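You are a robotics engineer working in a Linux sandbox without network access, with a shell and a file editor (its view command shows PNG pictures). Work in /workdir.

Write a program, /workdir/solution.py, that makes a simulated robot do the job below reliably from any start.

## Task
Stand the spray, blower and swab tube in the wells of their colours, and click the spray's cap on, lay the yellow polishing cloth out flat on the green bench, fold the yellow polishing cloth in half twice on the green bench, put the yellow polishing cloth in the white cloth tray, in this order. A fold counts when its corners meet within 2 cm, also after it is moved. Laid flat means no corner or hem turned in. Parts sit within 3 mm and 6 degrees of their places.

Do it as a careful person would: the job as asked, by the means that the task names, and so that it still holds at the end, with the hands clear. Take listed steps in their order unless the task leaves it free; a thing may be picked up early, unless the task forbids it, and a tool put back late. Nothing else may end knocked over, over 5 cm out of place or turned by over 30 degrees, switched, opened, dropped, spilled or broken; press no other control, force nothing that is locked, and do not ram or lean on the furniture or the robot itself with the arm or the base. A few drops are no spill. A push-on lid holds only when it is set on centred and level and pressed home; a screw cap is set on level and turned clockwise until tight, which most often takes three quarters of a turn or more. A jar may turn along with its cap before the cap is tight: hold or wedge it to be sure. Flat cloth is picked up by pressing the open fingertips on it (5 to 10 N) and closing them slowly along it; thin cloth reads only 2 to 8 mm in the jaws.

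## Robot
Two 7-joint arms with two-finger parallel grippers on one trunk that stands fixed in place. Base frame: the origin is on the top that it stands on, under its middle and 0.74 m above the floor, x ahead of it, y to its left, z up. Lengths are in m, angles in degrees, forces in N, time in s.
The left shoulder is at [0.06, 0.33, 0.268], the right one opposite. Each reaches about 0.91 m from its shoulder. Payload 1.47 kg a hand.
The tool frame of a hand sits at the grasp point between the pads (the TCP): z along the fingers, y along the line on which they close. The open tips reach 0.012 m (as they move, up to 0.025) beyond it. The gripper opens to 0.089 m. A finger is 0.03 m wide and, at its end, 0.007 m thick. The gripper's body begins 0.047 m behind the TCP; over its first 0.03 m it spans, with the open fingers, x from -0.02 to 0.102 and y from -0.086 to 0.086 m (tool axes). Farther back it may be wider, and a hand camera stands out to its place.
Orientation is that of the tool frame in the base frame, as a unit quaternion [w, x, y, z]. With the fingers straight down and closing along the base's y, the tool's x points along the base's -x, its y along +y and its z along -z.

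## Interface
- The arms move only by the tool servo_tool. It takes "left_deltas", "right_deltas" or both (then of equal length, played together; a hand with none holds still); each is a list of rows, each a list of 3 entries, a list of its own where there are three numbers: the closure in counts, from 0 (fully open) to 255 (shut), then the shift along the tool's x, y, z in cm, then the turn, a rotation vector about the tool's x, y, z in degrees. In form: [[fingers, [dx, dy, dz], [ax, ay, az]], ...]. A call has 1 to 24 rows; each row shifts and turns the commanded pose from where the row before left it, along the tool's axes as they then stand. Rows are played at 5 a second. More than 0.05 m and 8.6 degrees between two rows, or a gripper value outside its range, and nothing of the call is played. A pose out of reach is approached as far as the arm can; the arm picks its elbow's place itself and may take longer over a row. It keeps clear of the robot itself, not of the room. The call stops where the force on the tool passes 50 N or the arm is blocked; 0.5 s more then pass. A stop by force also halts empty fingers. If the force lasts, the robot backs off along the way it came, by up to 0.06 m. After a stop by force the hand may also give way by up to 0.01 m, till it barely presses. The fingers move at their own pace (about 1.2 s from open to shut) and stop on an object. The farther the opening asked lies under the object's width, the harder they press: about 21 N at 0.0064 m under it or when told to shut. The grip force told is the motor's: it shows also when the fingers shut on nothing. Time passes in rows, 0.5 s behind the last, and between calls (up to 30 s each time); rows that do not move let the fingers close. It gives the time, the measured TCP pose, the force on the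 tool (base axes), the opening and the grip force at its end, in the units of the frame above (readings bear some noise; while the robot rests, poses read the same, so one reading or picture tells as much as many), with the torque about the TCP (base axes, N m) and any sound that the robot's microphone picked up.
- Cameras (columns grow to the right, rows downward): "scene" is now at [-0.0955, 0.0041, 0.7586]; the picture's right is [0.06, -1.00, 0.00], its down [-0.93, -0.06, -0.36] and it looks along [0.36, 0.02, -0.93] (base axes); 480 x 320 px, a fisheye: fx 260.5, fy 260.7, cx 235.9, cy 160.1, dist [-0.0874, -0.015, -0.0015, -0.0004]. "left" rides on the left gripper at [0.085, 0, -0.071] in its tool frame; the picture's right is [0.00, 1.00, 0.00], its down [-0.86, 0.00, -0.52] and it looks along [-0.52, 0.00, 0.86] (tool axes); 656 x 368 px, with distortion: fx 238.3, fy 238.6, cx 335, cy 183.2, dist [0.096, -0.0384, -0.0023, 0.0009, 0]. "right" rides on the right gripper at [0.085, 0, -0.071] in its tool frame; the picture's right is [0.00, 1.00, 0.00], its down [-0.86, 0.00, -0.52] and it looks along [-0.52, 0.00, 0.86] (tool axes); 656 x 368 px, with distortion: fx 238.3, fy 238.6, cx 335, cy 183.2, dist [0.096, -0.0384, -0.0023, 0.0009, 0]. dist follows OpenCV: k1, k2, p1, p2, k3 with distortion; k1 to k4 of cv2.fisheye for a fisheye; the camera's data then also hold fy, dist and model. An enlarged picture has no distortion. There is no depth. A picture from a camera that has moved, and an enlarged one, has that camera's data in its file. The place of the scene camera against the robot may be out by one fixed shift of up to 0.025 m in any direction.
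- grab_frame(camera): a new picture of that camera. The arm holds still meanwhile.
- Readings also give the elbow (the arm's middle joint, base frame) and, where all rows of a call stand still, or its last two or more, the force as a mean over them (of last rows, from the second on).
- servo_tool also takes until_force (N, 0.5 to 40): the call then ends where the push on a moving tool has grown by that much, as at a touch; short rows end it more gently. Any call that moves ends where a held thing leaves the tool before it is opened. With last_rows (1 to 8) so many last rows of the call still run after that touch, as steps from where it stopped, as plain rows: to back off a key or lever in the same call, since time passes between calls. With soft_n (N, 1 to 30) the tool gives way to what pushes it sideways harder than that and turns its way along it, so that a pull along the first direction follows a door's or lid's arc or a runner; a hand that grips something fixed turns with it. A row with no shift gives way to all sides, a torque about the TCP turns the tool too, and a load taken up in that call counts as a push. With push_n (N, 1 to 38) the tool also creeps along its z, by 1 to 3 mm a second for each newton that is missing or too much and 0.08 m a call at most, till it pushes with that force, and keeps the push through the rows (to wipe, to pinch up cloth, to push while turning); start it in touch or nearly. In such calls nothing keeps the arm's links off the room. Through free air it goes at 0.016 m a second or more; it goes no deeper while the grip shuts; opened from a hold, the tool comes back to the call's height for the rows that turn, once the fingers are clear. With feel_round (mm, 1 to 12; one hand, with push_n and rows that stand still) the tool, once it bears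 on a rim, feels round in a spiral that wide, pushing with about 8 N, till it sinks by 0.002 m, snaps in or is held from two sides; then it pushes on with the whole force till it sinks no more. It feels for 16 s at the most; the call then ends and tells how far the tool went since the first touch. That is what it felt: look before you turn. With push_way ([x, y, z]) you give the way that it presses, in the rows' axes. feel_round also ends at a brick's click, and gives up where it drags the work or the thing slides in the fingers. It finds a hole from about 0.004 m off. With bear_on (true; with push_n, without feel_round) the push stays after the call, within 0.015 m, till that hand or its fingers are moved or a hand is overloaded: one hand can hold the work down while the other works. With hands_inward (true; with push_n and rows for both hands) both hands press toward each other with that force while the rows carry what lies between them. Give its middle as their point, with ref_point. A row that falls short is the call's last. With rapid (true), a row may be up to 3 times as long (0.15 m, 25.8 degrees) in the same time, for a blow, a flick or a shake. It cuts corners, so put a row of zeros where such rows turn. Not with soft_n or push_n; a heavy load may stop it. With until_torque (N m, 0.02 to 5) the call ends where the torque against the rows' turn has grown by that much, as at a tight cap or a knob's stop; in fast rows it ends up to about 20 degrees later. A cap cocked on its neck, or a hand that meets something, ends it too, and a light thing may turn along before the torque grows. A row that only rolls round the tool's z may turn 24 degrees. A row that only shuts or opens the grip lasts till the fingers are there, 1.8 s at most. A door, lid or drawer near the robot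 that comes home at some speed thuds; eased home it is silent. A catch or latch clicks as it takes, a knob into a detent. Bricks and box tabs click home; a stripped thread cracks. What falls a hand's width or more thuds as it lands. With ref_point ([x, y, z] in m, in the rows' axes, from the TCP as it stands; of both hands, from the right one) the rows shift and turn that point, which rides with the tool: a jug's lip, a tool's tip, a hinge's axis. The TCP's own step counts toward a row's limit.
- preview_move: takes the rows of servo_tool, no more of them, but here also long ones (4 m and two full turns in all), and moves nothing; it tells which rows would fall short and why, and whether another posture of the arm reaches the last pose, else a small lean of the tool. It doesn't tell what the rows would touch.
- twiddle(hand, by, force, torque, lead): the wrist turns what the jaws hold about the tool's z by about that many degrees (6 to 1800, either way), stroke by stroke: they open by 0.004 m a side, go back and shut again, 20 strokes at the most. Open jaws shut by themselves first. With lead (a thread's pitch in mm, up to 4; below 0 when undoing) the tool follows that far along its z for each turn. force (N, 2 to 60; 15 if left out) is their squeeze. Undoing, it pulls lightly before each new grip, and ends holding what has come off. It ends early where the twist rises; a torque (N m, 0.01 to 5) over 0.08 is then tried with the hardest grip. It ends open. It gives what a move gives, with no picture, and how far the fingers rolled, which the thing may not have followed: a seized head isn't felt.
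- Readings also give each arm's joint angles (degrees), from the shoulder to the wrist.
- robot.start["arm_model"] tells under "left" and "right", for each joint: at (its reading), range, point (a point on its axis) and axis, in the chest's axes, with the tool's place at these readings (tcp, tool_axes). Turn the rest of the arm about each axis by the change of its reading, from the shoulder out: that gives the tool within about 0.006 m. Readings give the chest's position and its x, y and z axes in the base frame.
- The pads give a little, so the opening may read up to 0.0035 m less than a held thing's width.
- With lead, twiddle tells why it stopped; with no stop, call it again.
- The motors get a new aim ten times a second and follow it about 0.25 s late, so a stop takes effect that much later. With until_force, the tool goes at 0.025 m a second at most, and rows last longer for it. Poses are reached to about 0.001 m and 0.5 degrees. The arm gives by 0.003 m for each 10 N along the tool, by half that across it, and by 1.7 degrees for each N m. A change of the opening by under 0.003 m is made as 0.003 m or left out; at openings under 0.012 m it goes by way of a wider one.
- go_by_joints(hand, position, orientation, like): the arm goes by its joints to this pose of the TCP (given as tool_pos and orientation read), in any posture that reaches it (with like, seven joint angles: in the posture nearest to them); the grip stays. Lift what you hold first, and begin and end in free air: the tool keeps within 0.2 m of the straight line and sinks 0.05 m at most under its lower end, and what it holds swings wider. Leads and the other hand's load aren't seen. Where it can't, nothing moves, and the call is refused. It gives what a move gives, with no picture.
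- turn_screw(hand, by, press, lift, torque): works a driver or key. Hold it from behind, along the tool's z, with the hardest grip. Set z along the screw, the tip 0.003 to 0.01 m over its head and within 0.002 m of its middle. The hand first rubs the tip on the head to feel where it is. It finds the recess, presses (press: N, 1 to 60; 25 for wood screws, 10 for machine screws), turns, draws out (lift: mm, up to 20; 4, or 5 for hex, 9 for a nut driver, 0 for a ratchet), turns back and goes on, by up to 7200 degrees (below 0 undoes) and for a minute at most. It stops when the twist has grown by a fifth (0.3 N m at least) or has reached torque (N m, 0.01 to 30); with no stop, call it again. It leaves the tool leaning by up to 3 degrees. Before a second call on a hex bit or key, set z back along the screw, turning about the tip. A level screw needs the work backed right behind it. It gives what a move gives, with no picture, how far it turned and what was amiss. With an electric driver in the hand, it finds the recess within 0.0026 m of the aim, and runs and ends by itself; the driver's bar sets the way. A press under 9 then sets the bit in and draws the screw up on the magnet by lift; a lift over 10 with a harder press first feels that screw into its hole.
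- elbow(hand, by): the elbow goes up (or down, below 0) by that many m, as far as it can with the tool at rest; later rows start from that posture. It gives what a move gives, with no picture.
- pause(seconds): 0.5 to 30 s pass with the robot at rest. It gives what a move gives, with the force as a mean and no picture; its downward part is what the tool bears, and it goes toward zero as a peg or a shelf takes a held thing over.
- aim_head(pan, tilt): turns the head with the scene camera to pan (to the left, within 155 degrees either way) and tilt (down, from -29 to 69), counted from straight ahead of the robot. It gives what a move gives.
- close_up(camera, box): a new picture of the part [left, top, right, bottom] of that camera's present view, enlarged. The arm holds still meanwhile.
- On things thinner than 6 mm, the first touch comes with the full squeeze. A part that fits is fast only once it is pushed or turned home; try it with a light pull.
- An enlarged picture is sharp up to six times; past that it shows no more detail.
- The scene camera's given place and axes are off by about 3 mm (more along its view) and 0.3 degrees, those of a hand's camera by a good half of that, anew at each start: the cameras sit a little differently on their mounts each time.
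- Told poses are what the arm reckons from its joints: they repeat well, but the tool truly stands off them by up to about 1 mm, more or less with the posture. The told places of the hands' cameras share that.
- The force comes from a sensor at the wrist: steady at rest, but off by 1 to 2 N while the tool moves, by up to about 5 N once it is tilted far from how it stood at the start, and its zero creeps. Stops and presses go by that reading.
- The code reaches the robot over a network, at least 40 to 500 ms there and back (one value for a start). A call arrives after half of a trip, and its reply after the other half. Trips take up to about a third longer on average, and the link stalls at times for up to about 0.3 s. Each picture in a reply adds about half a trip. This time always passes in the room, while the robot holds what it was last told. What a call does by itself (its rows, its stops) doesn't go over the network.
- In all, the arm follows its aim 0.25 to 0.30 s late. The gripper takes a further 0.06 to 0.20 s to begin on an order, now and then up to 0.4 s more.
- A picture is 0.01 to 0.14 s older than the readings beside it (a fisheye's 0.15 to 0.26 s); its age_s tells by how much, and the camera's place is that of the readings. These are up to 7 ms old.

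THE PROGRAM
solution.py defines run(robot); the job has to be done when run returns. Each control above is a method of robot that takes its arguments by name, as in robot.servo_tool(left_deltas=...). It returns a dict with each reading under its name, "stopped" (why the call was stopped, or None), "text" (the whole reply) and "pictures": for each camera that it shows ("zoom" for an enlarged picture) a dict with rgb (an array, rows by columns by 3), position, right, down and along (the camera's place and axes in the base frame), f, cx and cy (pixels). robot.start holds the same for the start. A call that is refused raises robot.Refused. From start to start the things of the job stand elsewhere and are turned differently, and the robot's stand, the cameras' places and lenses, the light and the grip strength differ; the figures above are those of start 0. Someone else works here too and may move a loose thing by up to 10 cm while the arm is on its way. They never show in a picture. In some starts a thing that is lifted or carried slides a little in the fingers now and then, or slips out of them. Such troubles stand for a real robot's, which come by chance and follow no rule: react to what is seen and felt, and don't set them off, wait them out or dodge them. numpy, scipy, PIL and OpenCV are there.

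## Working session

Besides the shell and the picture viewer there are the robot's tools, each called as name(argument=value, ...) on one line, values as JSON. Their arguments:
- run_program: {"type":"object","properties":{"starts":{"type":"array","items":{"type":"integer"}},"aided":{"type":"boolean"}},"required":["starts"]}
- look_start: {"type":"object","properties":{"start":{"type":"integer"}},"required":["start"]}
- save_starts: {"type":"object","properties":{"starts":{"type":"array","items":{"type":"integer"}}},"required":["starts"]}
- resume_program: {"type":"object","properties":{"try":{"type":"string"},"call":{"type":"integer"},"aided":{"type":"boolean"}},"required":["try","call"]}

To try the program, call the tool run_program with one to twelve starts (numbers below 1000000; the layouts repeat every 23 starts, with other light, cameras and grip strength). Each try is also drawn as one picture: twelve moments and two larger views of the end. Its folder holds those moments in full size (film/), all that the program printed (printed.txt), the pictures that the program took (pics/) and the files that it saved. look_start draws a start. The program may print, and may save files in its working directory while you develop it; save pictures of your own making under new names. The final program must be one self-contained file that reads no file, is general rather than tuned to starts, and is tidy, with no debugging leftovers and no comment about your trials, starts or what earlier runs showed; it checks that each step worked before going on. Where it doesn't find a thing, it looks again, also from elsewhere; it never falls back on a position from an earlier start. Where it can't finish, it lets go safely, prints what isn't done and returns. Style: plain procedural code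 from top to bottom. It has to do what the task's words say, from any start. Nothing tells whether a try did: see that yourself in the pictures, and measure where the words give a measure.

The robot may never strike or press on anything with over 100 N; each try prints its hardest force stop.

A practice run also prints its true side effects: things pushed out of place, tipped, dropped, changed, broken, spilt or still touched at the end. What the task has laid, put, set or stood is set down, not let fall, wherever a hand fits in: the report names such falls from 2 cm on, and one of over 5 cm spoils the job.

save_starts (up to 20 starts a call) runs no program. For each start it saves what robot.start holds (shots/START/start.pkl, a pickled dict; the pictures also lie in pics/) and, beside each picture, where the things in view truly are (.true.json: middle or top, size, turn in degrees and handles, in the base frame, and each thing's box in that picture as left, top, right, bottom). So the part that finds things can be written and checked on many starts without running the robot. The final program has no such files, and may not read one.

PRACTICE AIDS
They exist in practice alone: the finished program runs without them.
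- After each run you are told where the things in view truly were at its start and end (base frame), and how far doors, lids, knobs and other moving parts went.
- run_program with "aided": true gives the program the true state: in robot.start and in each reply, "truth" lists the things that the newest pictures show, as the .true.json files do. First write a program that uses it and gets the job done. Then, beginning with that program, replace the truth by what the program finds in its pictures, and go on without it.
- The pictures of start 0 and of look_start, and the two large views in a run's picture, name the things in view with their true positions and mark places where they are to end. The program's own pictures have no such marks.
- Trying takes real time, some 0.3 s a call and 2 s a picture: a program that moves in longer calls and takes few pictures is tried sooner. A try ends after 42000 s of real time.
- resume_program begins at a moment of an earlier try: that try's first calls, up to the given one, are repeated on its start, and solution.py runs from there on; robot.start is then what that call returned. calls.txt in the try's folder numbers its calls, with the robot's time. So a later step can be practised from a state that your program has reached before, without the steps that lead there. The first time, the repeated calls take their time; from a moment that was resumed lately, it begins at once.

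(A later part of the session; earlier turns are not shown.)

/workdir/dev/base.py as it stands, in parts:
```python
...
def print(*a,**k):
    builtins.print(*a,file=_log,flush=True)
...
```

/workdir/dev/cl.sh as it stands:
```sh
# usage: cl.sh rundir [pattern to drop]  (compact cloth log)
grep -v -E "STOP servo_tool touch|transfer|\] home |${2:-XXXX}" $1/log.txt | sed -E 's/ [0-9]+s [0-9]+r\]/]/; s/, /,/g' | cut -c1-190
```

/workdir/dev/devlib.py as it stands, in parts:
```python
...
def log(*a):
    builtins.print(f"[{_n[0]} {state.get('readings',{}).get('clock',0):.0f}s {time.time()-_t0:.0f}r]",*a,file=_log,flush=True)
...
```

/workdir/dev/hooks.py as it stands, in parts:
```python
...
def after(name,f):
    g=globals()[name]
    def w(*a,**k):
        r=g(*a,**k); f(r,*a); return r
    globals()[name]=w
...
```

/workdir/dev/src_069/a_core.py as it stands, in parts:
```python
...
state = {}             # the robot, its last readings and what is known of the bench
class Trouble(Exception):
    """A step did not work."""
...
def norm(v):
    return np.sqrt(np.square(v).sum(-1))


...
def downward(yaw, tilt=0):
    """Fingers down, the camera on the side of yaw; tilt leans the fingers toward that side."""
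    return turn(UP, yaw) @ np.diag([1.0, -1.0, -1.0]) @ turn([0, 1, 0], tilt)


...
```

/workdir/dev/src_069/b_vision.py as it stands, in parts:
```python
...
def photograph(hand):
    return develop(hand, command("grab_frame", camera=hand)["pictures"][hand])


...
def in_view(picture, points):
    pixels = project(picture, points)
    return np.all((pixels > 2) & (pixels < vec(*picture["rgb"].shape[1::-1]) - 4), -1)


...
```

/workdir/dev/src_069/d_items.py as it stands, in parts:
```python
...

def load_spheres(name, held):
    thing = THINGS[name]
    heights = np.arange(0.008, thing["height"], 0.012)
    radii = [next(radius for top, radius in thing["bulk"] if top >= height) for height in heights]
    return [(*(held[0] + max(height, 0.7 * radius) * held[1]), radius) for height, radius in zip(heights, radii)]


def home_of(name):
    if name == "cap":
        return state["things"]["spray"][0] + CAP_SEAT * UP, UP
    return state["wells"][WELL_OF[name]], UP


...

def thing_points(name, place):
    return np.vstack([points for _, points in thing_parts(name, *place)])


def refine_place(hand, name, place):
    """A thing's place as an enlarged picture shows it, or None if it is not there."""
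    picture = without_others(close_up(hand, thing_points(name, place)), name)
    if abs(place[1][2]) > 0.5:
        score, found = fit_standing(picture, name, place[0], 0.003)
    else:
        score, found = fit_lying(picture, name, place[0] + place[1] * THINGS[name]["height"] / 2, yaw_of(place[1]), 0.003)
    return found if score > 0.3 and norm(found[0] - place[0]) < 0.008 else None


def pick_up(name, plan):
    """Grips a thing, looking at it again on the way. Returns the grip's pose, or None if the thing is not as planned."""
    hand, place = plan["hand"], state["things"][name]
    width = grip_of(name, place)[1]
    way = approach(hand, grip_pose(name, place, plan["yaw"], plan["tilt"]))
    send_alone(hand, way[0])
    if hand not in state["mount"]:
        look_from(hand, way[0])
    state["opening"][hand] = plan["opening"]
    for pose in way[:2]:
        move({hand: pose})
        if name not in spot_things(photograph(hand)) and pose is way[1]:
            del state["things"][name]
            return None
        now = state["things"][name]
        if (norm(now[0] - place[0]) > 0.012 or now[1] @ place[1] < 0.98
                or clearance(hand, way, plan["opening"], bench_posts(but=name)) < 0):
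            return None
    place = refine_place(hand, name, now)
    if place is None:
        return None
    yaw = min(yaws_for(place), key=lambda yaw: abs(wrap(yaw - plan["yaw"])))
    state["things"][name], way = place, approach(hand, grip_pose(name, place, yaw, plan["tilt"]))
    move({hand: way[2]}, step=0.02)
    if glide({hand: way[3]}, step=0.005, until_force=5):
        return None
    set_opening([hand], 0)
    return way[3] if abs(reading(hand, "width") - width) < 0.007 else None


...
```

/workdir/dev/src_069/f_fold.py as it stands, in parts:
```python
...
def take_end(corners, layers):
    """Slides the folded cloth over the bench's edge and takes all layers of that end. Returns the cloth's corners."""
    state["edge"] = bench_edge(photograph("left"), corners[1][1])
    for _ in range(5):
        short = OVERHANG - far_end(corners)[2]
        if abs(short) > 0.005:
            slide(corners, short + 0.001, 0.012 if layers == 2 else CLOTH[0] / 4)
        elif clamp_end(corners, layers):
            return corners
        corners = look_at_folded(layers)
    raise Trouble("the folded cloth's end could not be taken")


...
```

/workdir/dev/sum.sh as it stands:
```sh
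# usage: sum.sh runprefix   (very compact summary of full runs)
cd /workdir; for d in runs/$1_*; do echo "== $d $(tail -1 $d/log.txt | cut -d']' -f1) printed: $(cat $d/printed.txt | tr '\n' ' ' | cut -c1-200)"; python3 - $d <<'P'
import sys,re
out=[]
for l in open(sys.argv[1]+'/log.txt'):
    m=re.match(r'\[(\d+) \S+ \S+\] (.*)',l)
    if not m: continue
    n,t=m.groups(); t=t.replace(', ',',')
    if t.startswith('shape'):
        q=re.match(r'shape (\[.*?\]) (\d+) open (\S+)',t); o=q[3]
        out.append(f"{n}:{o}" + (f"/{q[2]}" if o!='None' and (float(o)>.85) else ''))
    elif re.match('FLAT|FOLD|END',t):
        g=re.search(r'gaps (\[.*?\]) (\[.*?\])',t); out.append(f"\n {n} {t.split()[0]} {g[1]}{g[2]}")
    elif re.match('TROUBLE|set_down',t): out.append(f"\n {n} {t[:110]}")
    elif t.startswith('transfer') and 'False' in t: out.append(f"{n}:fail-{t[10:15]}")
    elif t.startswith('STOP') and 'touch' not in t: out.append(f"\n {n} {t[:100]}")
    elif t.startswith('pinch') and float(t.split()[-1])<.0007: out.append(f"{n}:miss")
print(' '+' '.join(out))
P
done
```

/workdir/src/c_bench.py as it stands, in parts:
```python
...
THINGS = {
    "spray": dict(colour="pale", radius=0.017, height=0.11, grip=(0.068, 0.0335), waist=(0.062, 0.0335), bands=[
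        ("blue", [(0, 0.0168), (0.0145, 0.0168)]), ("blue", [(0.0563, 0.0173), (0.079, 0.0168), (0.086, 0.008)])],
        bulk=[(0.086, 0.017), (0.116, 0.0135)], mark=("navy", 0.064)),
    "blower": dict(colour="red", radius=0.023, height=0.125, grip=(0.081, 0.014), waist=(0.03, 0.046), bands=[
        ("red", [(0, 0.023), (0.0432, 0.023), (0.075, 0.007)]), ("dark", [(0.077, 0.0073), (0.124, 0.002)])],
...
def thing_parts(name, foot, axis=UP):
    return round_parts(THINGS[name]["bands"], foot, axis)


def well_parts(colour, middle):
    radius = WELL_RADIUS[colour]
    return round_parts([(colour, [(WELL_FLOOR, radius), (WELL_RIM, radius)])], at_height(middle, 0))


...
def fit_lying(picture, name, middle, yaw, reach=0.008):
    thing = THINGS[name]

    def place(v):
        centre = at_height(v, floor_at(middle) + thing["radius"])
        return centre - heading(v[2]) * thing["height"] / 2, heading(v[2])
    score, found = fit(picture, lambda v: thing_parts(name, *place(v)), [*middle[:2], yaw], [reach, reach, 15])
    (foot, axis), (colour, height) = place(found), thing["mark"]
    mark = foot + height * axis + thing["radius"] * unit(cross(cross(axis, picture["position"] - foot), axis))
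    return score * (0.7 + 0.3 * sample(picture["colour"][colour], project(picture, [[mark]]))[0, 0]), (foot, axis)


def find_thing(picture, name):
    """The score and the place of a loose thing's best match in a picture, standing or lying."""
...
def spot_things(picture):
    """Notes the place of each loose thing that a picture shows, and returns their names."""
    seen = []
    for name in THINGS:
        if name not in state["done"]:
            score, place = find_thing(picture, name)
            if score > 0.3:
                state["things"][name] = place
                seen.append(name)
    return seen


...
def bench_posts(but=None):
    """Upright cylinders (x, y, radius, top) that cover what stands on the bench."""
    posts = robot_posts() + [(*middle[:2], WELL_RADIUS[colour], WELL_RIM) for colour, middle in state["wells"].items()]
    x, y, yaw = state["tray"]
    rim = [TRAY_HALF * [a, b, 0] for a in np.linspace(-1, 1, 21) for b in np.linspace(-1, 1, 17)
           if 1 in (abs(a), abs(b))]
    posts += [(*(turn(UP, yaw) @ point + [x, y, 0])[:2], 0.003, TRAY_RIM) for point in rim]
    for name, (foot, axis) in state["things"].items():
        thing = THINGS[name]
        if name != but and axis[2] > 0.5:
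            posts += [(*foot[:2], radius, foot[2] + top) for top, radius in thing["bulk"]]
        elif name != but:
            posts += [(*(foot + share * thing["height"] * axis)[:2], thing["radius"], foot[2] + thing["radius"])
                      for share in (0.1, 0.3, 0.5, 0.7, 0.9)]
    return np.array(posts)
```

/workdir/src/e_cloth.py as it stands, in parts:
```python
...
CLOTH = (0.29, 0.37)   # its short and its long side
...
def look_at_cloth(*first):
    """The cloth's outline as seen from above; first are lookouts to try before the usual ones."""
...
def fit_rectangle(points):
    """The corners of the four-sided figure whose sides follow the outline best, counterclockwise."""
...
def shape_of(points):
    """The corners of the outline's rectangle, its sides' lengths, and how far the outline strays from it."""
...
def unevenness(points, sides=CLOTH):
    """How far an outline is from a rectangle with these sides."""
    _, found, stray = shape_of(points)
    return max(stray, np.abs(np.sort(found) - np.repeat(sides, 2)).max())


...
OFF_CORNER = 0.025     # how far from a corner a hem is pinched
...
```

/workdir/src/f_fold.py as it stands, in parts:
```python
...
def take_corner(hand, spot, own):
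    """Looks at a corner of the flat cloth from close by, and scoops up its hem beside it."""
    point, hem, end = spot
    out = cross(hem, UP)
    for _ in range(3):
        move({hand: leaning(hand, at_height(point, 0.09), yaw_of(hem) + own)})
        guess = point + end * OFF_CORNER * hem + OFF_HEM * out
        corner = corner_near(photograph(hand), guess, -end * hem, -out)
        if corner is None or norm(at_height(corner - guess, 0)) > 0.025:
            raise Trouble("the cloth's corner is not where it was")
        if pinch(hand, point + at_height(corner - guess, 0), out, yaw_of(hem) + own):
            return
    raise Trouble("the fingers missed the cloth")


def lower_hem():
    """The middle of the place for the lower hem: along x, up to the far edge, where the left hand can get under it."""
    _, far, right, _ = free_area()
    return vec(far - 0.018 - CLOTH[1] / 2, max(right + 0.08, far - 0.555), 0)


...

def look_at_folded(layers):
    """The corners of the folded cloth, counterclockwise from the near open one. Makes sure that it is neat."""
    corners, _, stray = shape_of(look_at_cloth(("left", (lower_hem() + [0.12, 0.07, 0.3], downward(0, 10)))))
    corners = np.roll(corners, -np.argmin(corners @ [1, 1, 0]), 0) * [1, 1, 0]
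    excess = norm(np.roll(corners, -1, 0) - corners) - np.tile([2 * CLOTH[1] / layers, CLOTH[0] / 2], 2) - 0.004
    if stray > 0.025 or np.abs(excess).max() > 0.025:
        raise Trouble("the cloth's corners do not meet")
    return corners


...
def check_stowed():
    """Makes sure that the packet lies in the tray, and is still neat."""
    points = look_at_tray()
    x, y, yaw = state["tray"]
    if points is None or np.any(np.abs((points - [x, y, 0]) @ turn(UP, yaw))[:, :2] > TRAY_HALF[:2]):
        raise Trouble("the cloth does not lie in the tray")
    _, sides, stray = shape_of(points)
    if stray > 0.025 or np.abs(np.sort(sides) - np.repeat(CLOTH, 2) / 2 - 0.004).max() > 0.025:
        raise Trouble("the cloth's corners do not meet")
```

```bash
cd /workdir; python3 - <<'E'
p='src/c_bench.py'; s=open(p).read()
s=s.replace('''            score, place = find_thing(picture, name)
            if score > 0.3:
''','''            score, place = find_thing(picture, name)
            cut_off = name in state["things"] and not in_view(picture, thing_points(name, state["things"][name])).all()
            if score > (0.6 if cut_off else 0.3):
''')
s=s.replace('''def well_parts(colour, middle):''','''def thing_points(name, place):
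    return np.vstack([points for _, points in thing_parts(name, *place)])


def thing_spheres(name, place):
    """Spheres (x, y, z, radius) along a thing's axis that make up its bulk."""
    thing = THINGS[name]
    heights = np.arange(0.008, thing["height"], 0.012)
    radii = [next(radius for top, radius in thing["bulk"] if top >= height) for height in heights]
    return [(*(place[0] + max(height, 0.7 * radius) * place[1]), radius) for height, radius in zip(heights, radii)]


def well_parts(colour, middle):''')
s=s.replace('''        thing = THINGS[name]
        if name != but and axis[2] > 0.5:
            posts += [(*foot[:2], radius, foot[2] + top) for top, radius in thing["bulk"]]
        elif name != but:
            posts += [(*(foot + share * thing["height"] * axis)[:2], thing["radius"], foot[2] + thing["radius"])
                      for share in (0.1, 0.3, 0.5, 0.7, 0.9)]
''','''        if name != but and axis[2] > 0.5:
            posts += [(*foot[:2], radius, foot[2] + top) for top, radius in THINGS[name]["bulk"]]
        elif name != but:
            posts += [(x, y, radius, z + radius) for x, y, z, radius in thing_spheres(name, (foot, axis))]
''')
open(p,'w').write(s)
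p='src/d_items.py'; s=open(p).read()
a=s.index('def load_spheres'); b=s.index('def home_of'); s=s[:a]+s[b:]
a=s.index('def thing_points'); b=s.index('def refine_place'); s=s[:a]+s[b:]
s=s.replace('load_spheres','thing_spheres')
s=s.replace('''        if name not in spot_things(photograph(hand)) and pose is way[1]:
            del state["things"][name]
            return None
''','''        spot_things(photograph(hand))
''')
s=s.replace('''    if place is None:
        return None
    yaw = min''','''    if place is None:
        del state["things"][name]
        return None
    yaw = min''')
open(p,'w').write(s)
p='src/f_fold.py'; s=open(p).read()
s=s.replace('''    corners, _, stray = shape_of(look_at_cloth(("left", (lower_hem() + [0.12, 0.07, 0.3], downward(0, 10)))))
    corners = np.roll(corners, -np.argmin(corners @ [1, 1, 0]), 0) * [1, 1, 0]
    excess = norm(np.roll(corners, -1, 0) - corners) - np.tile([2 * CLOTH[1] / layers, CLOTH[0] / 2], 2) - 0.004
    if stray > 0.025 or np.abs(excess).max() > 0.025:
        raise Trouble("the cloth's corners do not meet")
    return corners
''','''    points = look_at_cloth(("left", (lower_hem() + [0.12, 0.07, 0.3], downward(0, 10))))
    check_folded(points, layers)
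    corners = fit_rectangle(points)
    return np.roll(corners, -np.argmin(corners @ [1, 1, 0]), 0) * [1, 1, 0]
''')
s=s.replace('''def look_at_folded(layers):''','''def check_folded(points, layers):
    if unevenness(points, (CLOTH[0] / 2 + 0.003, 2 * CLOTH[1] / layers + 0.004)) > 0.016:
        raise Trouble("the cloth's corners do not meet")


def look_at_folded(layers):''')
s=s.replace('''    _, sides, stray = shape_of(points)
    if stray > 0.025 or np.abs(np.sort(sides) - np.repeat(CLOTH, 2) / 2 - 0.004).max() > 0.025:
        raise Trouble("the cloth's corners do not meet")
''','''    check_folded(points, 4)
''')
open(p,'w').write(s)
p='src/z_main.py'; s=open(p).read()
s=s.replace("for _ in range(3):","for _ in range(5):")
open(p,'w').write(s)
E
cat >> dev/hooks.py <<'E'
after('left_at_edge',lambda r,*a:log('left_at_edge',r))
E
for d in runs/067_* runs/069_*; do grep -A3 "\] END" $d/log.txt | grep -E "END|shape" | sed -E 's/ [0-9]+s [0-9]+r\]/]/; s/, /,/g; s/tips.*//; s/open.*//; s/\[\[.*\]\]//' | cut -c1-150 | tr '\n' ' '; echo; done
sh dev/build.sh dev/clothlog.py dev/hooks.py; cat dev/off.py; (timeout 3000 python3 dev/plantest.py lie 1 > /tmp/lie1.txt 2>&1 &)
```

```text
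[341] END  gaps [13,18,2,8] [8,18]  [345] shape [147,184,143,186] 4  
[373] END  gaps [6,6,2,4] [5,5]  [378] shape [146,185,144,184] 4  
[741] END  gaps [3,5,4,8] [7,7]  [746] shape [186,144,183,145] 3  
[509] END  gaps [8,5,22,19] [7,21]  [514] shape [187,141,188,149] 4  
[373] END  gaps [12,14,3,6] [6,12]  [378] shape [145,186,143,189] 4  
[308] END  gaps [4,12,5,6] [9,9]  [313] shape [192,143,189,148] 3  
[559] END  gaps [116,129,6,57] [62,127]  [564] shape [123,216,139,179] 16  
[305] END  gaps [4,14,7,12] [12,11]  [310] shape [192,145,187,148] 6  
[364] END  gaps [8,11,9,7] [8,8]  [369] shape [193,145,190,147] 3  
[224] END  gaps [8,9,6,7] [5,9]  [228] shape [147,185,144,185] 5  
[397] END  gaps [12,5,4,15] [12,7]  [401] shape [146,189,150,190] 6  
[321] END  gaps [4,2,9,12] [5,10]  [326] shape [186,145,190,147] 5  
# offline helpers: load the sources and saved pictures
import sys,glob,pickle,time,os; sys.path.insert(0,'/workdir/dev')
import vis
from vis import plane,hcat,vcat
for _f in sorted(glob.glob('/workdir/src/[a-y]_*.py')): exec(compile(open(_f).read(),_f,'exec'))
np.set_printoptions(precision=4,suppress=True,linewidth=200)
state.update(pose={},bench_colour={},mount={},opening={h:OPEN for h in HANDS})
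def dev_pic(h,shot):
    state['pose'][h]=shot['pose']; return develop(h,shot)
def overlay(p,parts,col=(0,255,255),im=None):
    im=np.ascontiguousarray(p['rgb'][...,::-1]) if im is None else im
    for c,pts in parts: cv2.polylines(im,[np.int32(cv2.convexHull(np.float32(project(p,pts)))*16)],True,col,1,cv2.LINE_AA,4)
    return im
def fresh(o):
    state.update(mount={},bench_colour={},things={},racked=[]); state.pop('wells',None)
    for h,k0,k in (('right','r1','rf'),('left','cloth','lf')):
        dev_pic(h,o[k0]); p=dev_pic(h,o[k]); pose=pose_of(h)
        s,v=fit(p,lambda v: fingertips(shifted(pose,-pose[1]@v)),np.zeros(3),[0.002]*3); state['mount'][h]['shift']+=v
NAMES={'spray':'cleaner spray','blower':'dust blower','swab tube':'swab tube','cap':'spray cap'}
def crop(im,p,pts,size=330):
    uv=project(p,pts); c=(uv.min(0)+uv.max(0))/2; h=np.ptp(uv,axis=0).max()/2+8
    M=np.array([[size/2/h,0,size/2-c[0]*size/2/h],[0,size/2/h,size/2-c[1]*size/2/h]])
    out=cv2.warpAffine(im,M,(size,size),flags=cv2.INTER_CUBIC); return out,M
def pic(p,parts):
    out,M=crop(np.ascontiguousarray(p['rgb'][...,::-1]),p,np.vstack([x[1] for x in parts]))
    for c,pts in parts:
        uv=project(p,pts)@M[:,:2].T+M[:,2]; cv2.polylines(out,[np.int32(cv2.convexHull(np.float32(uv))*16)],True,(0,255,255),1,cv2.LINE_AA,4)
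    return out
```

run_program(starts=[6,9,10,11,12,13,14,15], aided=true)

```text
start 6: the program ran to its end; ended at 567 s after 270 calls; force stops 0; side effects: none; picture: runs/080_start6/film.png
truly, at the start (base frame, m): dust blower middle [0.415, -0.375, 0.063], turned 36.0 degrees; swab tube middle [0.543, -0.376, 0.045], turned 139.0 degrees; spray cap middle [0.154, -0.214, 0.015], turned -44.0 degrees; yellow polishing cloth middle [0.298, 0.138, 0.019], its own corners [[0.346, 0.118, 0.001], [0.392, 0.181, 0.006], [0.191, 0.151, 0.003], [0.254, 0.013, 0.001]], 25% lying open; green bench top [0.21, 0.0, 0.0], turned 90.0 degrees; white cloth tray top [0.43, -0.22, 0.004], turned 90.0 degrees; white cloth tray middle [0.43, -0.22, 0.013], turned 90.0 degrees
truly, at the end (base frame, m): cleaner spray middle [0.241, -0.25, 0.06], turned 163.0 degrees; dust blower middle [0.241, -0.186, 0.068], turned 36.0 degrees; swab tube middle [0.241, -0.125, 0.05], turned 169.0 degrees; spray cap middle [0.241, -0.25, 0.106], turned -75.0 degrees; yellow polishing cloth middle [0.435, -0.224, 0.008], its own corners [[0.527, -0.296, 0.01], [0.524, -0.292, 0.012], [0.524, -0.293, 0.005], [0.525, -0.291, 0.007]], 26% lying open; green bench top [0.21, 0.0, 0.0], turned 90.0 degrees; white cloth tray top [0.43, -0.22, 0.004], turned 90.0 degrees; red test lead middle [0.258, 0.61, 0.003]; red plug middle [0.131, 0.584, 0.006], turned 90.0 degrees; yellow test lead middle [0.258, 0.726, 0.003]; red plug middle [0.131, 0.636, 0.006], turned 90.0 degrees; yellow plug middle [0.134, 0.7, 0.006], turned 90.0 degrees; white cloth tray middle [0.43, -0.22, 0.013], turned 90.0 degrees; yellow plug middle [0.134, 0.752, 0.006], turned 90.0 degrees

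start 9: the program ran to its end; ended at 1124 s after 575 calls; force stops 0; side effects: none; picture: runs/080_start9/film.png
truly, at the start (base frame, m): cleaner spray middle [0.203, -0.342, 0.055], turned -89.0 degrees; dust blower middle [0.344, -0.393, 0.063], turned -61.0 degrees; swab tube middle [0.261, -0.39, 0.045], turned -66.0 degrees; spray cap middle [0.014, -0.199, 0.015], turned 40.0 degrees; yellow polishing cloth middle [0.216, 0.13, 0.019], its own corners [[0.243, 0.078, 0.001], [0.318, 0.108, 0.011], [0.146, 0.215, 0.003], [0.12, 0.033, 0.001]], 24% lying open; green bench top [0.16, 0.0, 0.0], turned 90.0 degrees; white cloth tray top [0.38, -0.22, 0.004], turned 90.0 degrees; white cloth tray middle [0.38, -0.22, 0.013], turned 90.0 degrees; door lever middle [-0.272, -0.611, 0.281], turned to -0.0 degrees (shut 0.0, open 40.0); door middle [-0.272, -0.9, 0.259], turned to 0.0 degrees (shut 0.0, open 100.0)
truly, at the end (base frame, m): cleaner spray middle [0.19, -0.25, 0.06], turned -88.0 degrees; dust blower middle [0.191, -0.186, 0.068], turned -61.0 degrees; swab tube middle [0.19, -0.125, 0.05], turned 9.0 degrees; spray cap middle [0.19, -0.25, 0.106], turned 40.0 degrees; yellow polishing cloth middle [0.383, -0.221, 0.008], its own corners [[0.474, -0.285, 0.011], [0.473, -0.287, 0.005], [0.471, -0.294, 0.018], [0.469, -0.293, 0.016]], 27% lying open; green bench top [0.16, 0.0, 0.0], turned 90.0 degrees; white cloth tray top [0.38, -0.22, 0.004], turned 90.0 degrees; red test lead middle [0.208, 0.61, 0.003]; yellow test lead middle [0.208, 0.726, 0.003]; red plug middle [0.081, 0.584, 0.006], turned 90.0 degrees; red plug middle [0.081, 0.636, 0.006], turned 90.0 degrees; white cloth tray middle [0.38, -0.22, 0.013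], turned 90.0 degrees; yellow plug middle [0.084, 0.7, 0.006], turned 90.0 degrees; yellow plug middle [0.084, 0.752, 0.006], turned 90.0 degrees
truly, parts that move: door lever turns from 0 (shut) to 40 (open) degrees: -0 at the start, -0 to -0 on the way, -0 at the end; door turns from 0 (shut) to 100 (open) degrees: 0 at the start, 0 to 0 on the way, 0 at the end

start 10: the program ran to its end; ended at 1401 s after 718 calls; force stops 0; side effects: none; picture: runs/080_start10/film.png
truly, at the start (base frame, m): cleaner spray middle [0.314, -0.363, 0.055], turned -36.0 degrees; dust blower middle [0.551, -0.38, 0.063], turned -41.0 degrees; swab tube middle [0.482, -0.378, 0.045], turned -113.0 degrees; spray cap middle [0.38, -0.385, 0.015], turned -95.0 degrees; yellow polishing cloth middle [0.341, 0.171, 0.017], its own corners [[0.399, 0.141, 0.001], [0.453, 0.197, 0.004], [0.281, 0.252, 0.001], [0.294, 0.036, 0.002]], 26% lying open; green bench top [0.21, 0.0, 0.0], turned 90.0 degrees; white cloth tray top [0.43, -0.22, 0.004], turned 90.0 degrees; white cloth tray middle [0.43, -0.22, 0.013], turned 90.0 degrees
truly, at the end (base frame, m): cleaner spray middle [0.241, -0.25, 0.06], turned -35.0 degrees; dust blower middle [0.241, -0.186, 0.068], turned -40.0 degrees; swab tube middle [0.241, -0.126, 0.05], turned -83.0 degrees; spray cap middle [0.241, -0.25, 0.106], turned -95.0 degrees; yellow polishing cloth middle [0.435, -0.219, 0.009], its own corners [[0.526, -0.289, 0.006], [0.51, -0.284, 0.022], [0.525, -0.291, 0.005], [0.528, -0.276, 0.007]], 26% lying open; green bench top [0.21, 0.0, 0.0], turned 90.0 degrees; white cloth tray top [0.43, -0.22, 0.004], turned 90.0 degrees; red test lead middle [0.258, 0.61, 0.003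]; red plug middle [0.131, 0.584, 0.006], turned 90.0 degrees; yellow test lead middle [0.258, 0.726, 0.003]; red plug middle [0.131, 0.636, 0.006], turned 90.0 degrees; yellow plug middle [0.134, 0.7, 0.006], turned 90.0 degrees; white cloth tray middle [0.43, -0.22, 0.013], turned 90.0 degrees; yellow plug middle [0.134, 0.752, 0.006], turned 90.0 degrees

start 11: the program ran to its end; ended at 427 s after 242 calls; force stops 0; side effects: none; picture: runs/080_start11/film.png
truly, at the start (base frame, m): cleaner spray middle [0.148, -0.198, 0.055], turned -83.0 degrees; dust blower middle [0.388, -0.385, 0.063], turned 18.0 degrees; swab tube middle [0.521, -0.367, 0.045], turned -135.0 degrees; spray cap middle [0.249, -0.336, 0.015], turned 31.0 degrees; yellow polishing cloth middle [0.281, 0.202, 0.02], its own corners [[0.322, 0.179, 0.001], [0.372, 0.235, 0.018], [0.233, 0.18, 0.024], [0.256, 0.075, 0.001]], 21% lying open; green bench top [0.21, 0.0, 0.0], turned 90.0 degrees; white cloth tray top [0.43, -0.22, 0.004], turned 90.0 degrees; white cloth tray middle [0.43, -0.22, 0.013], turned 90.0 degrees
truly, at the end (base frame, m): cleaner spray middle [0.241, -0.249, 0.06], turned -83.0 degrees; dust blower middle [0.24, -0.185, 0.068], turned 18.0 degrees; swab tube middle [0.241, -0.125, 0.05], turned -121.0 degrees; spray cap middle [0.241, -0.249, 0.106], turned 31.0 degrees; yellow polishing cloth middle [0.437, -0.221, 0.008], its own corners [[0.527, -0.292, 0.008], [0.523, -0.293, 0.012], [0.526, -0.291, 0.005], [0.526, -0.292, 0.007]], 26% lying open; green bench top [0.21, 0.0, 0.0], turned 90.0 degrees; white cloth tray top [0.43, -0.22, 0.004], turned 90.0 degrees; red test lead middle [0.258, 0.61, 0.003]; red plug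 middle [0.131, 0.584, 0.006], turned 90.0 degrees; yellow test lead middle [0.258, 0.726, 0.003]; red plug middle [0.131, 0.636, 0.006], turned 90.0 degrees; yellow plug middle [0.134, 0.7, 0.006], turned 90.0 degrees; white cloth tray middle [0.43, -0.22, 0.013], turned 90.0 degrees; yellow plug middle [0.134, 0.752, 0.006], turned 90.0 degrees

start 12: the program ran to its end; ended at 552 s after 273 calls; force stops 0; side effects: none; picture: runs/080_start12/film.png
truly, at the start (base frame, m): cleaner spray middle [0.241, -0.262, 0.055], turned 45.0 degrees; dust blower middle [0.027, -0.126, 0.063], turned -64.0 degrees; swab tube middle [0.388, -0.328, 0.045], turned 174.0 degrees; spray cap middle [0.553, -0.341, 0.015], turned 82.0 degrees; yellow polishing cloth middle [0.362, 0.184, 0.019], its own corners [[0.398, 0.154, 0.001], [0.467, 0.185, 0.015], [0.318, 0.245, 0.001], [0.305, 0.075, 0.001]], 22% lying open; green bench top [0.21, 0.05, 0.0], turned 90.0 degrees; white cloth tray top [0.43, -0.17, 0.004], turned 90.0 degrees; white cloth tray middle [0.43, -0.17, 0.013], turned 90.0 degrees
truly, at the end (base frame, m): cleaner spray middle [0.241, -0.2, 0.06], turned 45.0 degrees; dust blower middle [0.241, -0.135, 0.068], turned -49.0 degrees; swab tube middle [0.24, -0.075, 0.05], turned -156.0 degrees; spray cap middle [0.241, -0.2, 0.106], turned 82.0 degrees; yellow polishing cloth middle [0.433, -0.172, 0.008], its own corners [[0.522, -0.24, 0.011], [0.524, -0.243, 0.009], [0.522, -0.239, 0.007], [0.52, -0.242, 0.005]], 27% lying open; green bench top [0.21, 0.05, 0.0], turned 90.0 degrees; white cloth tray top [0.43, -0.17, 0.004], turned 90.0 degrees; red test lead middle [0.258, 0.66, 0.003]; red plug middle [0.131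, 0.634, 0.006], turned 90.0 degrees; red plug middle [0.131, 0.686, 0.006], turned 90.0 degrees; yellow test lead middle [0.258, 0.776, 0.003]; yellow plug middle [0.134, 0.75, 0.006], turned 90.0 degrees; white cloth tray middle [0.43, -0.17, 0.013], turned 90.0 degrees; yellow plug middle [0.134, 0.802, 0.006], turned 90.0 degrees

start 13: the program ran to its end; ended at 675 s after 325 calls; force stops 0; side effects: none; picture: runs/080_start13/film.png
truly, at the start (base frame, m): cleaner spray middle [0.143, -0.244, 0.055], turned 142.0 degrees; dust blower middle [0.244, -0.405, 0.063], turned -87.0 degrees; swab tube middle [0.5, -0.373, 0.045], turned -116.0 degrees; spray cap middle [0.353, -0.387, 0.015], turned -30.0 degrees; yellow polishing cloth middle [0.266, 0.172, 0.018], its own corners [[0.313, 0.148, 0.001], [0.369, 0.2, 0.018], [0.167, 0.227, 0.002], [0.212, 0.079, 0.001]], 22% lying open; green bench top [0.21, 0.0, 0.0], turned 90.0 degrees; white cloth tray top [0.43, -0.22, 0.004], turned 90.0 degrees; white cloth tray middle [0.43, -0.22, 0.013], turned 90.0 degrees
truly, at the end (base frame, m): cleaner spray middle [0.24, -0.25, 0.06], turned 142.0 degrees; dust blower middle [0.24, -0.185, 0.068], turned -72.0 degrees; swab tube middle [0.24, -0.125, 0.05], turned -87.0 degrees; spray cap middle [0.24, -0.25, 0.106], turned -31.0 degrees; yellow polishing cloth middle [0.43, -0.22, 0.008], its own corners [[0.519, -0.29, 0.008], [0.52, -0.289, 0.005], [0.515, -0.295, 0.015], [0.52, -0.292, 0.012]], 26% lying open; green bench top [0.21, 0.0, 0.0], turned 90.0 degrees; white cloth tray top [0.43, -0.22, 0.004], turned 90.0 degrees; red test lead middle [0.258, 0.61, 0.003]; red plug middle [0.131, 0.584, 0.006], turned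 90.0 degrees; yellow test lead middle [0.258, 0.726, 0.003]; red plug middle [0.131, 0.636, 0.006], turned 90.0 degrees; yellow plug middle [0.134, 0.7, 0.006], turned 90.0 degrees; white cloth tray middle [0.43, -0.22, 0.013], turned 90.0 degrees; yellow plug middle [0.134, 0.752, 0.006], turned 90.0 degrees

start 14: the program ran to its end; ended at 629 s after 340 calls; force stops 0; side effects: none; picture: runs/080_start14/film.png
truly, at the start (base frame, m): cleaner spray middle [0.127, -0.211, 0.055], turned -165.0 degrees; dust blower middle [0.343, -0.366, 0.063], turned 5.0 degrees; swab tube middle [0.248, -0.36, 0.045], turned -144.0 degrees; spray cap middle [0.407, -0.37, 0.015], turned -148.0 degrees; yellow polishing cloth middle [0.314, 0.152, 0.018], its own corners [[0.354, 0.1, 0.001], [0.425, 0.128, 0.012], [0.229, 0.239, 0.001], [0.23, 0.05, 0.001]], 25% lying open; green bench top [0.21, 0.0, 0.0], turned 90.0 degrees; white cloth tray top [0.43, -0.22, 0.004], turned 90.0 degrees; white cloth tray middle [0.43, -0.22, 0.013], turned 90.0 degrees
truly, at the end (base frame, m): cleaner spray middle [0.24, -0.249, 0.06], turned -166.0 degrees; dust blower middle [0.24, -0.186, 0.068], turned 4.0 degrees; swab tube middle [0.241, -0.125, 0.05], turned -74.0 degrees; spray cap middle [0.24, -0.249, 0.106], turned -179.0 degrees; yellow polishing cloth middle [0.434, -0.223, 0.008], its own corners [[0.522, -0.292, 0.007], [0.522, -0.293, 0.005], [0.522, -0.296, 0.014], [0.524, -0.295, 0.013]], 26% lying open; green bench top [0.21, 0.0, 0.0], turned 90.0 degrees; white cloth tray top [0.43, -0.22, 0.004], turned 90.0 degrees; red test lead middle [0.258, 0.61, 0.003]; red plug middle [0.131, 0.584, 0.006], turned 90.0 degrees;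 yellow test lead middle [0.258, 0.726, 0.003]; red plug middle [0.131, 0.636, 0.006], turned 90.0 degrees; yellow plug middle [0.134, 0.7, 0.006], turned 90.0 degrees; white cloth tray middle [0.43, -0.22, 0.013], turned 90.0 degrees; yellow plug middle [0.134, 0.752, 0.006], turned 90.0 degrees

start 15: the program ran to its end; ended at 492 s after 271 calls; force stops 0; side effects: none; picture: runs/080_start15/film.png
truly, at the start (base frame, m): cleaner spray middle [0.407, -0.381, 0.055], turned -20.0 degrees; dust blower middle [0.265, -0.335, 0.063], turned -97.0 degrees; swab tube middle [0.572, -0.363, 0.045], turned 146.0 degrees; spray cap middle [0.152, -0.19, 0.015], turned -116.0 degrees; yellow polishing cloth middle [0.319, 0.168, 0.018], its own corners [[0.377, 0.161, 0.001], [0.421, 0.212, 0.02], [0.227, 0.181, 0.001], [0.326, 0.053, 0.001]], 22% lying open; green bench top [0.21, 0.0, 0.0], turned 90.0 degrees; white cloth tray top [0.43, -0.22, 0.004], turned 90.0 degrees; white cloth tray middle [0.43, -0.22, 0.013], turned 90.0 degrees
truly, at the end (base frame, m): cleaner spray middle [0.241, -0.25, 0.06], turned -20.0 degrees; dust blower middle [0.241, -0.186, 0.068], turned -97.0 degrees; swab tube middle [0.241, -0.125, 0.05], turned 161.0 degrees; spray cap middle [0.241, -0.25, 0.106], turned -177.0 degrees; yellow polishing cloth middle [0.433, -0.22, 0.008], its own corners [[0.523, -0.287, 0.007], [0.522, -0.287, 0.005], [0.519, -0.294, 0.014], [0.523, -0.291, 0.01]], 26% lying open; green bench top [0.21, 0.0, 0.0], turned 90.0 degrees; white cloth tray top [0.43, -0.22, 0.004], turned 90.0 degrees; red test lead middle [0.258, 0.61, 0.003]; red plug middle [0.131, 0.584, 0.006], turned 90.0 degrees; yellow test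 lead middle [0.258, 0.726, 0.003]; red plug middle [0.131, 0.636, 0.006], turned 90.0 degrees; yellow plug middle [0.134, 0.7, 0.006], turned 90.0 degrees; white cloth tray middle [0.43, -0.22, 0.013], turned 90.0 degrees; yellow plug middle [0.134, 0.752, 0.006], turned 90.0 degrees
```

```bash
cd /workdir; sh dev/sum.sh 080; cat /tmp/lie1.txt
```

```text
== runs/080_start10 [716 1398s 5206r printed: 
 90:0.26 108:0.43 135:0.67 
 152 STOP servo_tool stopped in row 19 (right hand): the held thing left the tool 
 152 set_down ({'left': (-1,0),'right': (1,0)},) a move fell short (stopped in row 19 (right hand): the held thing  166:0.93/11 193:0.97/17 223:0.97/6 250:0.97/16 278:0.98/19 308:1.0/15 335:0.97/15 
 336 FLAT [274,360,283,365][473,441] 
 370 FOLD1 [26,350,7,365][367,348] 375:0.51 388:0.51 
 404 FOLD2 [21,21,4,4][6,24] 414:0.26 425:0.26 437:0.26 447:0.26 459:0.25 474:0.2 
 474 TROUBLE the cloth's corners do not meet 477:0.2 496:0.28 523:0.44 550:0.94/15 577:0.99/10 
 578 FLAT [282,357,290,373][474,453] 
 612 FOLD1 [24,349,4,370][368,351] 617:0.51 630:0.51 
 646 FOLD2 [24,24,17,10][9,20] 656:0.26 667:0.26 679:0.26 689:0.27 699:0.27 
 712 END [23,24,15,13][2,25] 716:0.26
== runs/080_start11 [240 424s 1332r printed: 
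 87:0.21 105:0.57 132:1.0/5 
 133 FLAT [288,371,291,373][471,472] 
 167 FOLD1 [5,366,5,373][369,370] 172:0.51 185:0.51 
 201 FOLD2 [5,5,3,7][6,4] 211:0.26 222:0.26 
 235 END [6,8,2,1][3,6] 240:0.26
== runs/080_start12 [271 547s 1773r printed: 
 88:0.22 106:0.53 119:miss 125:miss 
 125 set_down ({'right': (-1,0),'left': (1,0)},) the fingers missed the cloth 137:0.54 164:0.98/10 
 165 FLAT [289,347,285,370][444,474] 
 198 FOLD1 [6,371,6,364][368,367] 203:0.51 216:0.51 
 232 FOLD2 [3,4,4,7][4,6] 242:0.26 253:0.26 
 266 END [4,5,4,7][4,6] 271:0.27
== runs/080_start13 [323 671s 2350r printed: 
 87:0.22 104:0.34 133:0.5 160:0.8 187:0.98/5 
 188 FLAT [284,373,291,367][469,468] 
 218 FOLD1 [6,367,6,371][368,370] 223:0.51 236:0.51 
 252 FOLD2 [5,11,7,7][8,7] 262:0.26 273:0.26 285:0.26 295:0.27 305:0.26 
 318 END [3,13,7,5][9,8] 323:0.26
== runs/080_start14 [338 626s 2253r printed: 
 88:0.25 106:0.43 133:0.76 
 147 STOP servo_tool stopped in row 1 (left hand): the held thing left the tool 
 147 set_down ({'right': (-1,0),'left': (1,180)},) a move fell short (stopped in row 1 (left hand): the held thing  160:0.33 179:0.51 206:0.51 234:0.98/7 
 235 FLAT [292,374,290,367][468,474] 
 265 FOLD1 [4,367,2,369][367,369] 270:0.51 283:0.51 
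 299 FOLD2 [4,10,4,10][10,12] 309:0.26 320:0.26 
 333 END [2,9,2,7][8,8] 338:0.26
== runs/080_start15 [269 489s 1648r printed: 
 90:0.22 108:0.51 136:0.54 165:0.97/4 
 166 FLAT [293,371,289,372][471,473] 
 196 FOLD1 [2,367,5,371][368,370] 201:0.51 214:0.51 
 230 FOLD2 [1,10,5,6][9,7] 240:0.26 251:0.26 
 264 END [2,12,6,5][11,6] 269:0.26
== runs/080_start6 [268 562s 1729r printed: 
 89:0.25 107:0.43 134:0.98/18 161:0.97/4 
 162 FLAT [291,369,290,376][474,471] 
 196 FOLD1 [9,359,6,373][367,365] 201:0.51 214:0.51 
 230 FOLD2 [4,6,4,5][6,4] 240:0.26 251:0.26 
 264 END [5,7,3,6][7,5] 268:0.26
== runs/080_start9 [573 1121s 4045r printed: 
 88:0.24 
 96 set_down ({'left': (1,180)},) the cloth slipped from the fingers 105:0.25 
 116 STOP servo_tool stopped in row 15 (left hand): the held thing left the tool 
 116 set_down ({'left': (1,180)},) a move fell short (stopped in row 15 (left hand): the held thing left the tool;  125:0.42 153:0.52 180:0.97/21 211:0.97/22 241:0.98/20 272:0.98/24 302:0.97/19 333:0.97/19 363:0.96/5 
 364 FLAT [288,370,290,371][471,469] 
 399 FOLD1 [8,370,41,338][364,344] 404:0.51 
 404 TROUBLE the cloth's corners do not meet 407:0.51 437:0.95/8 464:0.98/6 
 465 FLAT [289,373,286,367][473,465] 
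 500 FOLD1 [8,366,2,367][368,365] 505:0.51 518:0.51 
 534 FOLD2 [7,14,3,10][11,12] 544:0.26 555:0.26 
 568 END [6,15,3,11][12,13] 573:0.27
10 spray [ 0.3  -0.39] 163 gap 0.008 [('r', -17, -20, 38, [0.51, 0.02], 'lie'), ('r', 38, 45, 15, [0.14, 0.14], 'up'), ('r', 45, -20, 45)] 3
11 blower [ 0.39 -0.4 ] 73 gap 0.009 [('r', 73, -30, 150, [0.44, 0.02], 'up'), ('r', 45, -10, 45)] 4
11 swab tube [ 0.52 -0.38] 175 gap 0.043 [('r', -5, 0, 45, [0.47, 0.08], 'lie'), ('r', 45, 45, 30, [0.08, 0.14], 'up'), ('r', 60, -10, 75)] 5
2 spray [ 0.18 -0.38] -11 gap 0.004 ['FAIL'] 0
22 blower [ 0.43 -0.4 ] -53 gap 0.011 [('r', -53, -30, -60, [0.44, -0.01], 'up'), ('r', 45, -10, 45)] 4
4 swab tube [ 0.18 -0.34] -177 gap 0.009 ['FAIL'] 1
13 cap [ 0.36 -0.38] 53 gap 0.039 [('l', 150, -36, -140, [0.48, 0.03], 'lie'), ('r', 40, 55, 75, [0.41, -0.01], 'up'), ('r', 30, -20, 30)] 9
12 spray [ 0.18 -0.21] -44 gap 0.012 [('l', -44, 0, -109, [0.22, 0.13], 'lie'), ('r', 71, 45, 75, [0.47, -0.16], 'up'), ('r', 30, -20, 30)] 3
18 blower [ 0.49 -0.46] 94 gap 0.011 [('r', 94, -30, 150, [0.41, -0.04], 'up'), ('r', 45, -20, 45)] 4
12 swab tube [ 0.25 -0.34] 137 gap 0.07 [('r', -43, -30, 23, [0.51, -0.14], 'lie'), ('r', 23, 45, 15, [0.08, 0.17], 'up'), ('r', 45, -10, 75)] 6
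9 cap [-0.07 -0.18] 155 gap 0.111 [('l', 155, -30, 105, [-0.19, 0.05], 'up'), ('r', 120, 0, 120, [-0.19, 0.05], 'up'), ('r', 120, 0, 120, [-0.19, 0.05], 'up'), ('r', 120, 0, 120, [-0.19, 0.05], 'up'), ('r', 120, 0, 120, [-0.19, 0.05], 'up'), 'LOOP'] 35
20 spray [ 0.56 -0.39] -109 gap 0.011 [('r', -109, -20, -60, [0.44, 0.02], 'up'), ('r', 30, -20, 30)] 6
19 blower [ 0.34 -0.33] 152 gap 0.012 [('r', -28, 0, 19, [0.53, -0.17], 'lie'), ('r', 19, 55, 15, [0.47, -0.16], 'up'), ('r', 45, -10, 45)] 4
11 swab tube [ 0.54 -0.38] -145 gap 0.023 [('r', -145, -20, -60, [0.44, 0.02], 'up'), ('r', 75, -10, 75)] 3
15 cap [ 0.13 -0.25] -180 gap 0.024 ['FAIL'] 6
12 spray [ 0.17 -0.21] 106 gap 0.032 [('r', 106, -36, 135, [0.47, -0.16], 'up'), ('r', 30, -20, 30)] 3
1 blower [ 0.22 -0.29] 140 gap 0.046 [('r', -40, -30, 20, [0.5, -0.17], 'lie'), ('r', 20, 55, 15, [0.47, -0.16], 'up'), ('r', 45, -10, 45)] 4
22 swab tube [ 0.14 -0.26] -21 gap 0.013 [('l', -21, -20, -135, [0.44, -0.01], 'up'), ('r', 75, -10, 75)] 2
22 cap [ 0.47 -0.38] 137 gap 0.037 [('r', -43, 0, 40, [0.45, -0.0], 'lie'), ('r', 40, 55, 90, [0.44, -0.01], 'up'), ('r', 30, -20, 30)] 5
7 spray [ 0.23 -0.44] 0 gap 0.005 ['FAIL'] 0
8 blower [ 0.28 -0.32] 131 gap 0.028 [('r', -49, -20, 24, [0.5, -0.13], 'lie'), ('r', 24, 45, -15, [0.38, 0.02], 'up'), ('r', 60, 0, 60)] 6
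21 swab tube [ 0.37 -0.4 ] 80 gap 0.026 [('r', 80, -20, 150, [0.41, -0.01], 'up'), ('r', 75, -10, 75)] 6
17 cap [ 0.2  -0.24] -96 gap 0.009 ['FAIL'] 3
```

```bash
cd /workdir
python3 - <<'E'
import cv2
a=cv2.imread('runs/080_start10/views.png'); print(a.shape); cv2.imwrite('/tmp/m.png',a[:600])
E
sh dev/cl.sh runs/080_start10 | sed -n 1,62p
```

```text
(2400, 2000, 3)
[23] STOP servo_tool stopped in row 7 (right hand): touch
[38] ELBOW right [-0.082,-0.357,0.5278] [18.1,-38.3,20.1,156.4,10.9,70.4,-16.2] [0.2445,-0.182,0.1717]
[40] STOP servo_tool stopped in row 7 (right hand): touch
[42] ELBOW right [-0.078,-0.3569,0.5302] [18.3,-37.7,19.6,153.9,10.2,72.2,-16.1] [0.2491,-0.1766,0.1852]
[57] STOP servo_tool stopped in row 10 (right hand): touch
[59] STOP servo_tool stopped in row 8 (right hand): touch
[75] ELBOW right [-0.0679,-0.349,0.536] [13.0,-35.7,11.7,153.7,3.9,81.3,-9.8] [0.2428,-0.2479,0.1834]
[77] ELBOW right [-0.0679,-0.349,0.536] [13.0,-35.6,11.8,153.4,3.9,81.4,-9.7] [0.2433,-0.247,0.1844]
[78] STOP servo_tool stopped in row 11 (right hand): touch
[83] == spread
[90] shape [138,194,168,134] 45 open 0.26 [[231,179],[301,60],[462,166],[330,269]]
[96] pinch left 0.0029
[108] shape [153,398,140,367] 79 open 0.43 [[265,14],[405,-47],[521,333],[384,362]]
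[115] pinch right 0.0024
[120] pinch left 0.004
[122] STOP servo_tool stopped in row 7 (left hand): touch
[122] stretch 0.426
[135] shape [308,213,301,385] 49 open 0.67 [[273,134],[476,-98],[601,74],[575,374]]
[142] pinch left 0.0029
[147] pinch right 0.0032
[149] STOP servo_tool stopped in row 5 (left hand): touch
[149] stretch 0.327
[152] STOP servo_tool stopped in row 19 (right hand): the held thing left the tool
[152] set_down ({'left': (-1,0),'right': (1,0)},) a move fell short (stopped in row 19 (right hand): the held thing left the tool; the commanded pose is now the measured one)
[166] shape [324,297,368,291] 11 open 0.93 [[265,33],[589,17],[596,314],[228,322]]
[173] pinch right 0.0029
[178] pinch left 0.0029
[180] STOP servo_tool stopped in row 3 (right hand): touch
[180] stretch 0.305
[193] shape [364,296,372,293] 17 open 0.97 [[217,16],[582,12],[588,308],[216,309]]
[200] pinch left 0.0036
[205] pinch right 0.0029
[208] STOP servo_tool stopped in row 4 (right hand): touch
[208] stretch 0.396
[223] shape [371,292,378,267] 6 open 0.97 [[308,344],[289,-26],[581,-27],[574,350]]
[230] pinch right 0.0032
[235] pinch left 0.0029
[237] STOP servo_tool stopped in row 4 (right hand): touch
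[237] stretch 0.403
[250] shape [373,286,373,287] 16 open 0.97 [[293,334],[300,-39],[587,-27],[579,346]]
[257] pinch right 0.0029
[262] pinch left 0.0029
[265] STOP servo_tool stopped in row 3 (left hand): touch
[265] stretch 0.301
[278] shape [374,291,366,294] 19 open 0.98 [[202,21],[575,6],[583,297],[217,314]]
[285] pinch left 0.0029
[290] pinch right 0.0029
[293] STOP servo_tool stopped in row 3 (left hand): touch
[293] stretch 0.4
[308] shape [370,292,375,291] 15 open 1.0 [[290,351],[293,-18],[585,-18],[581,357]]
[315] pinch right 0.0036
[320] pinch left 0.0029
[322] STOP servo_tool stopped in row 4 (left hand): touch
[322] stretch 0.392
[335] shape [376,282,372,292] 15 open 0.97 [[295,335],[307,-40],[588,-25],[587,346]]
[336] FLAT [[584,346,1],[311,321,1],[310,-39,1],[592,-19,1]] gaps [274,360,283,365] [473,441] tips []
[336] == fold1
[340] corner [-2,4] truth-found [[18,-18,1]]
[345] pinch left 0.0032
[347] corner [-1,2] truth-found [[1,1,1]]
[352] pinch right 0.0029
[354] ELBOW left [-0.07,0.2921,0.5331] [0.1,-33.2,46.3,122.3,23.5,82.6,38.6] [0.2452,0.0055,0.3132]
```

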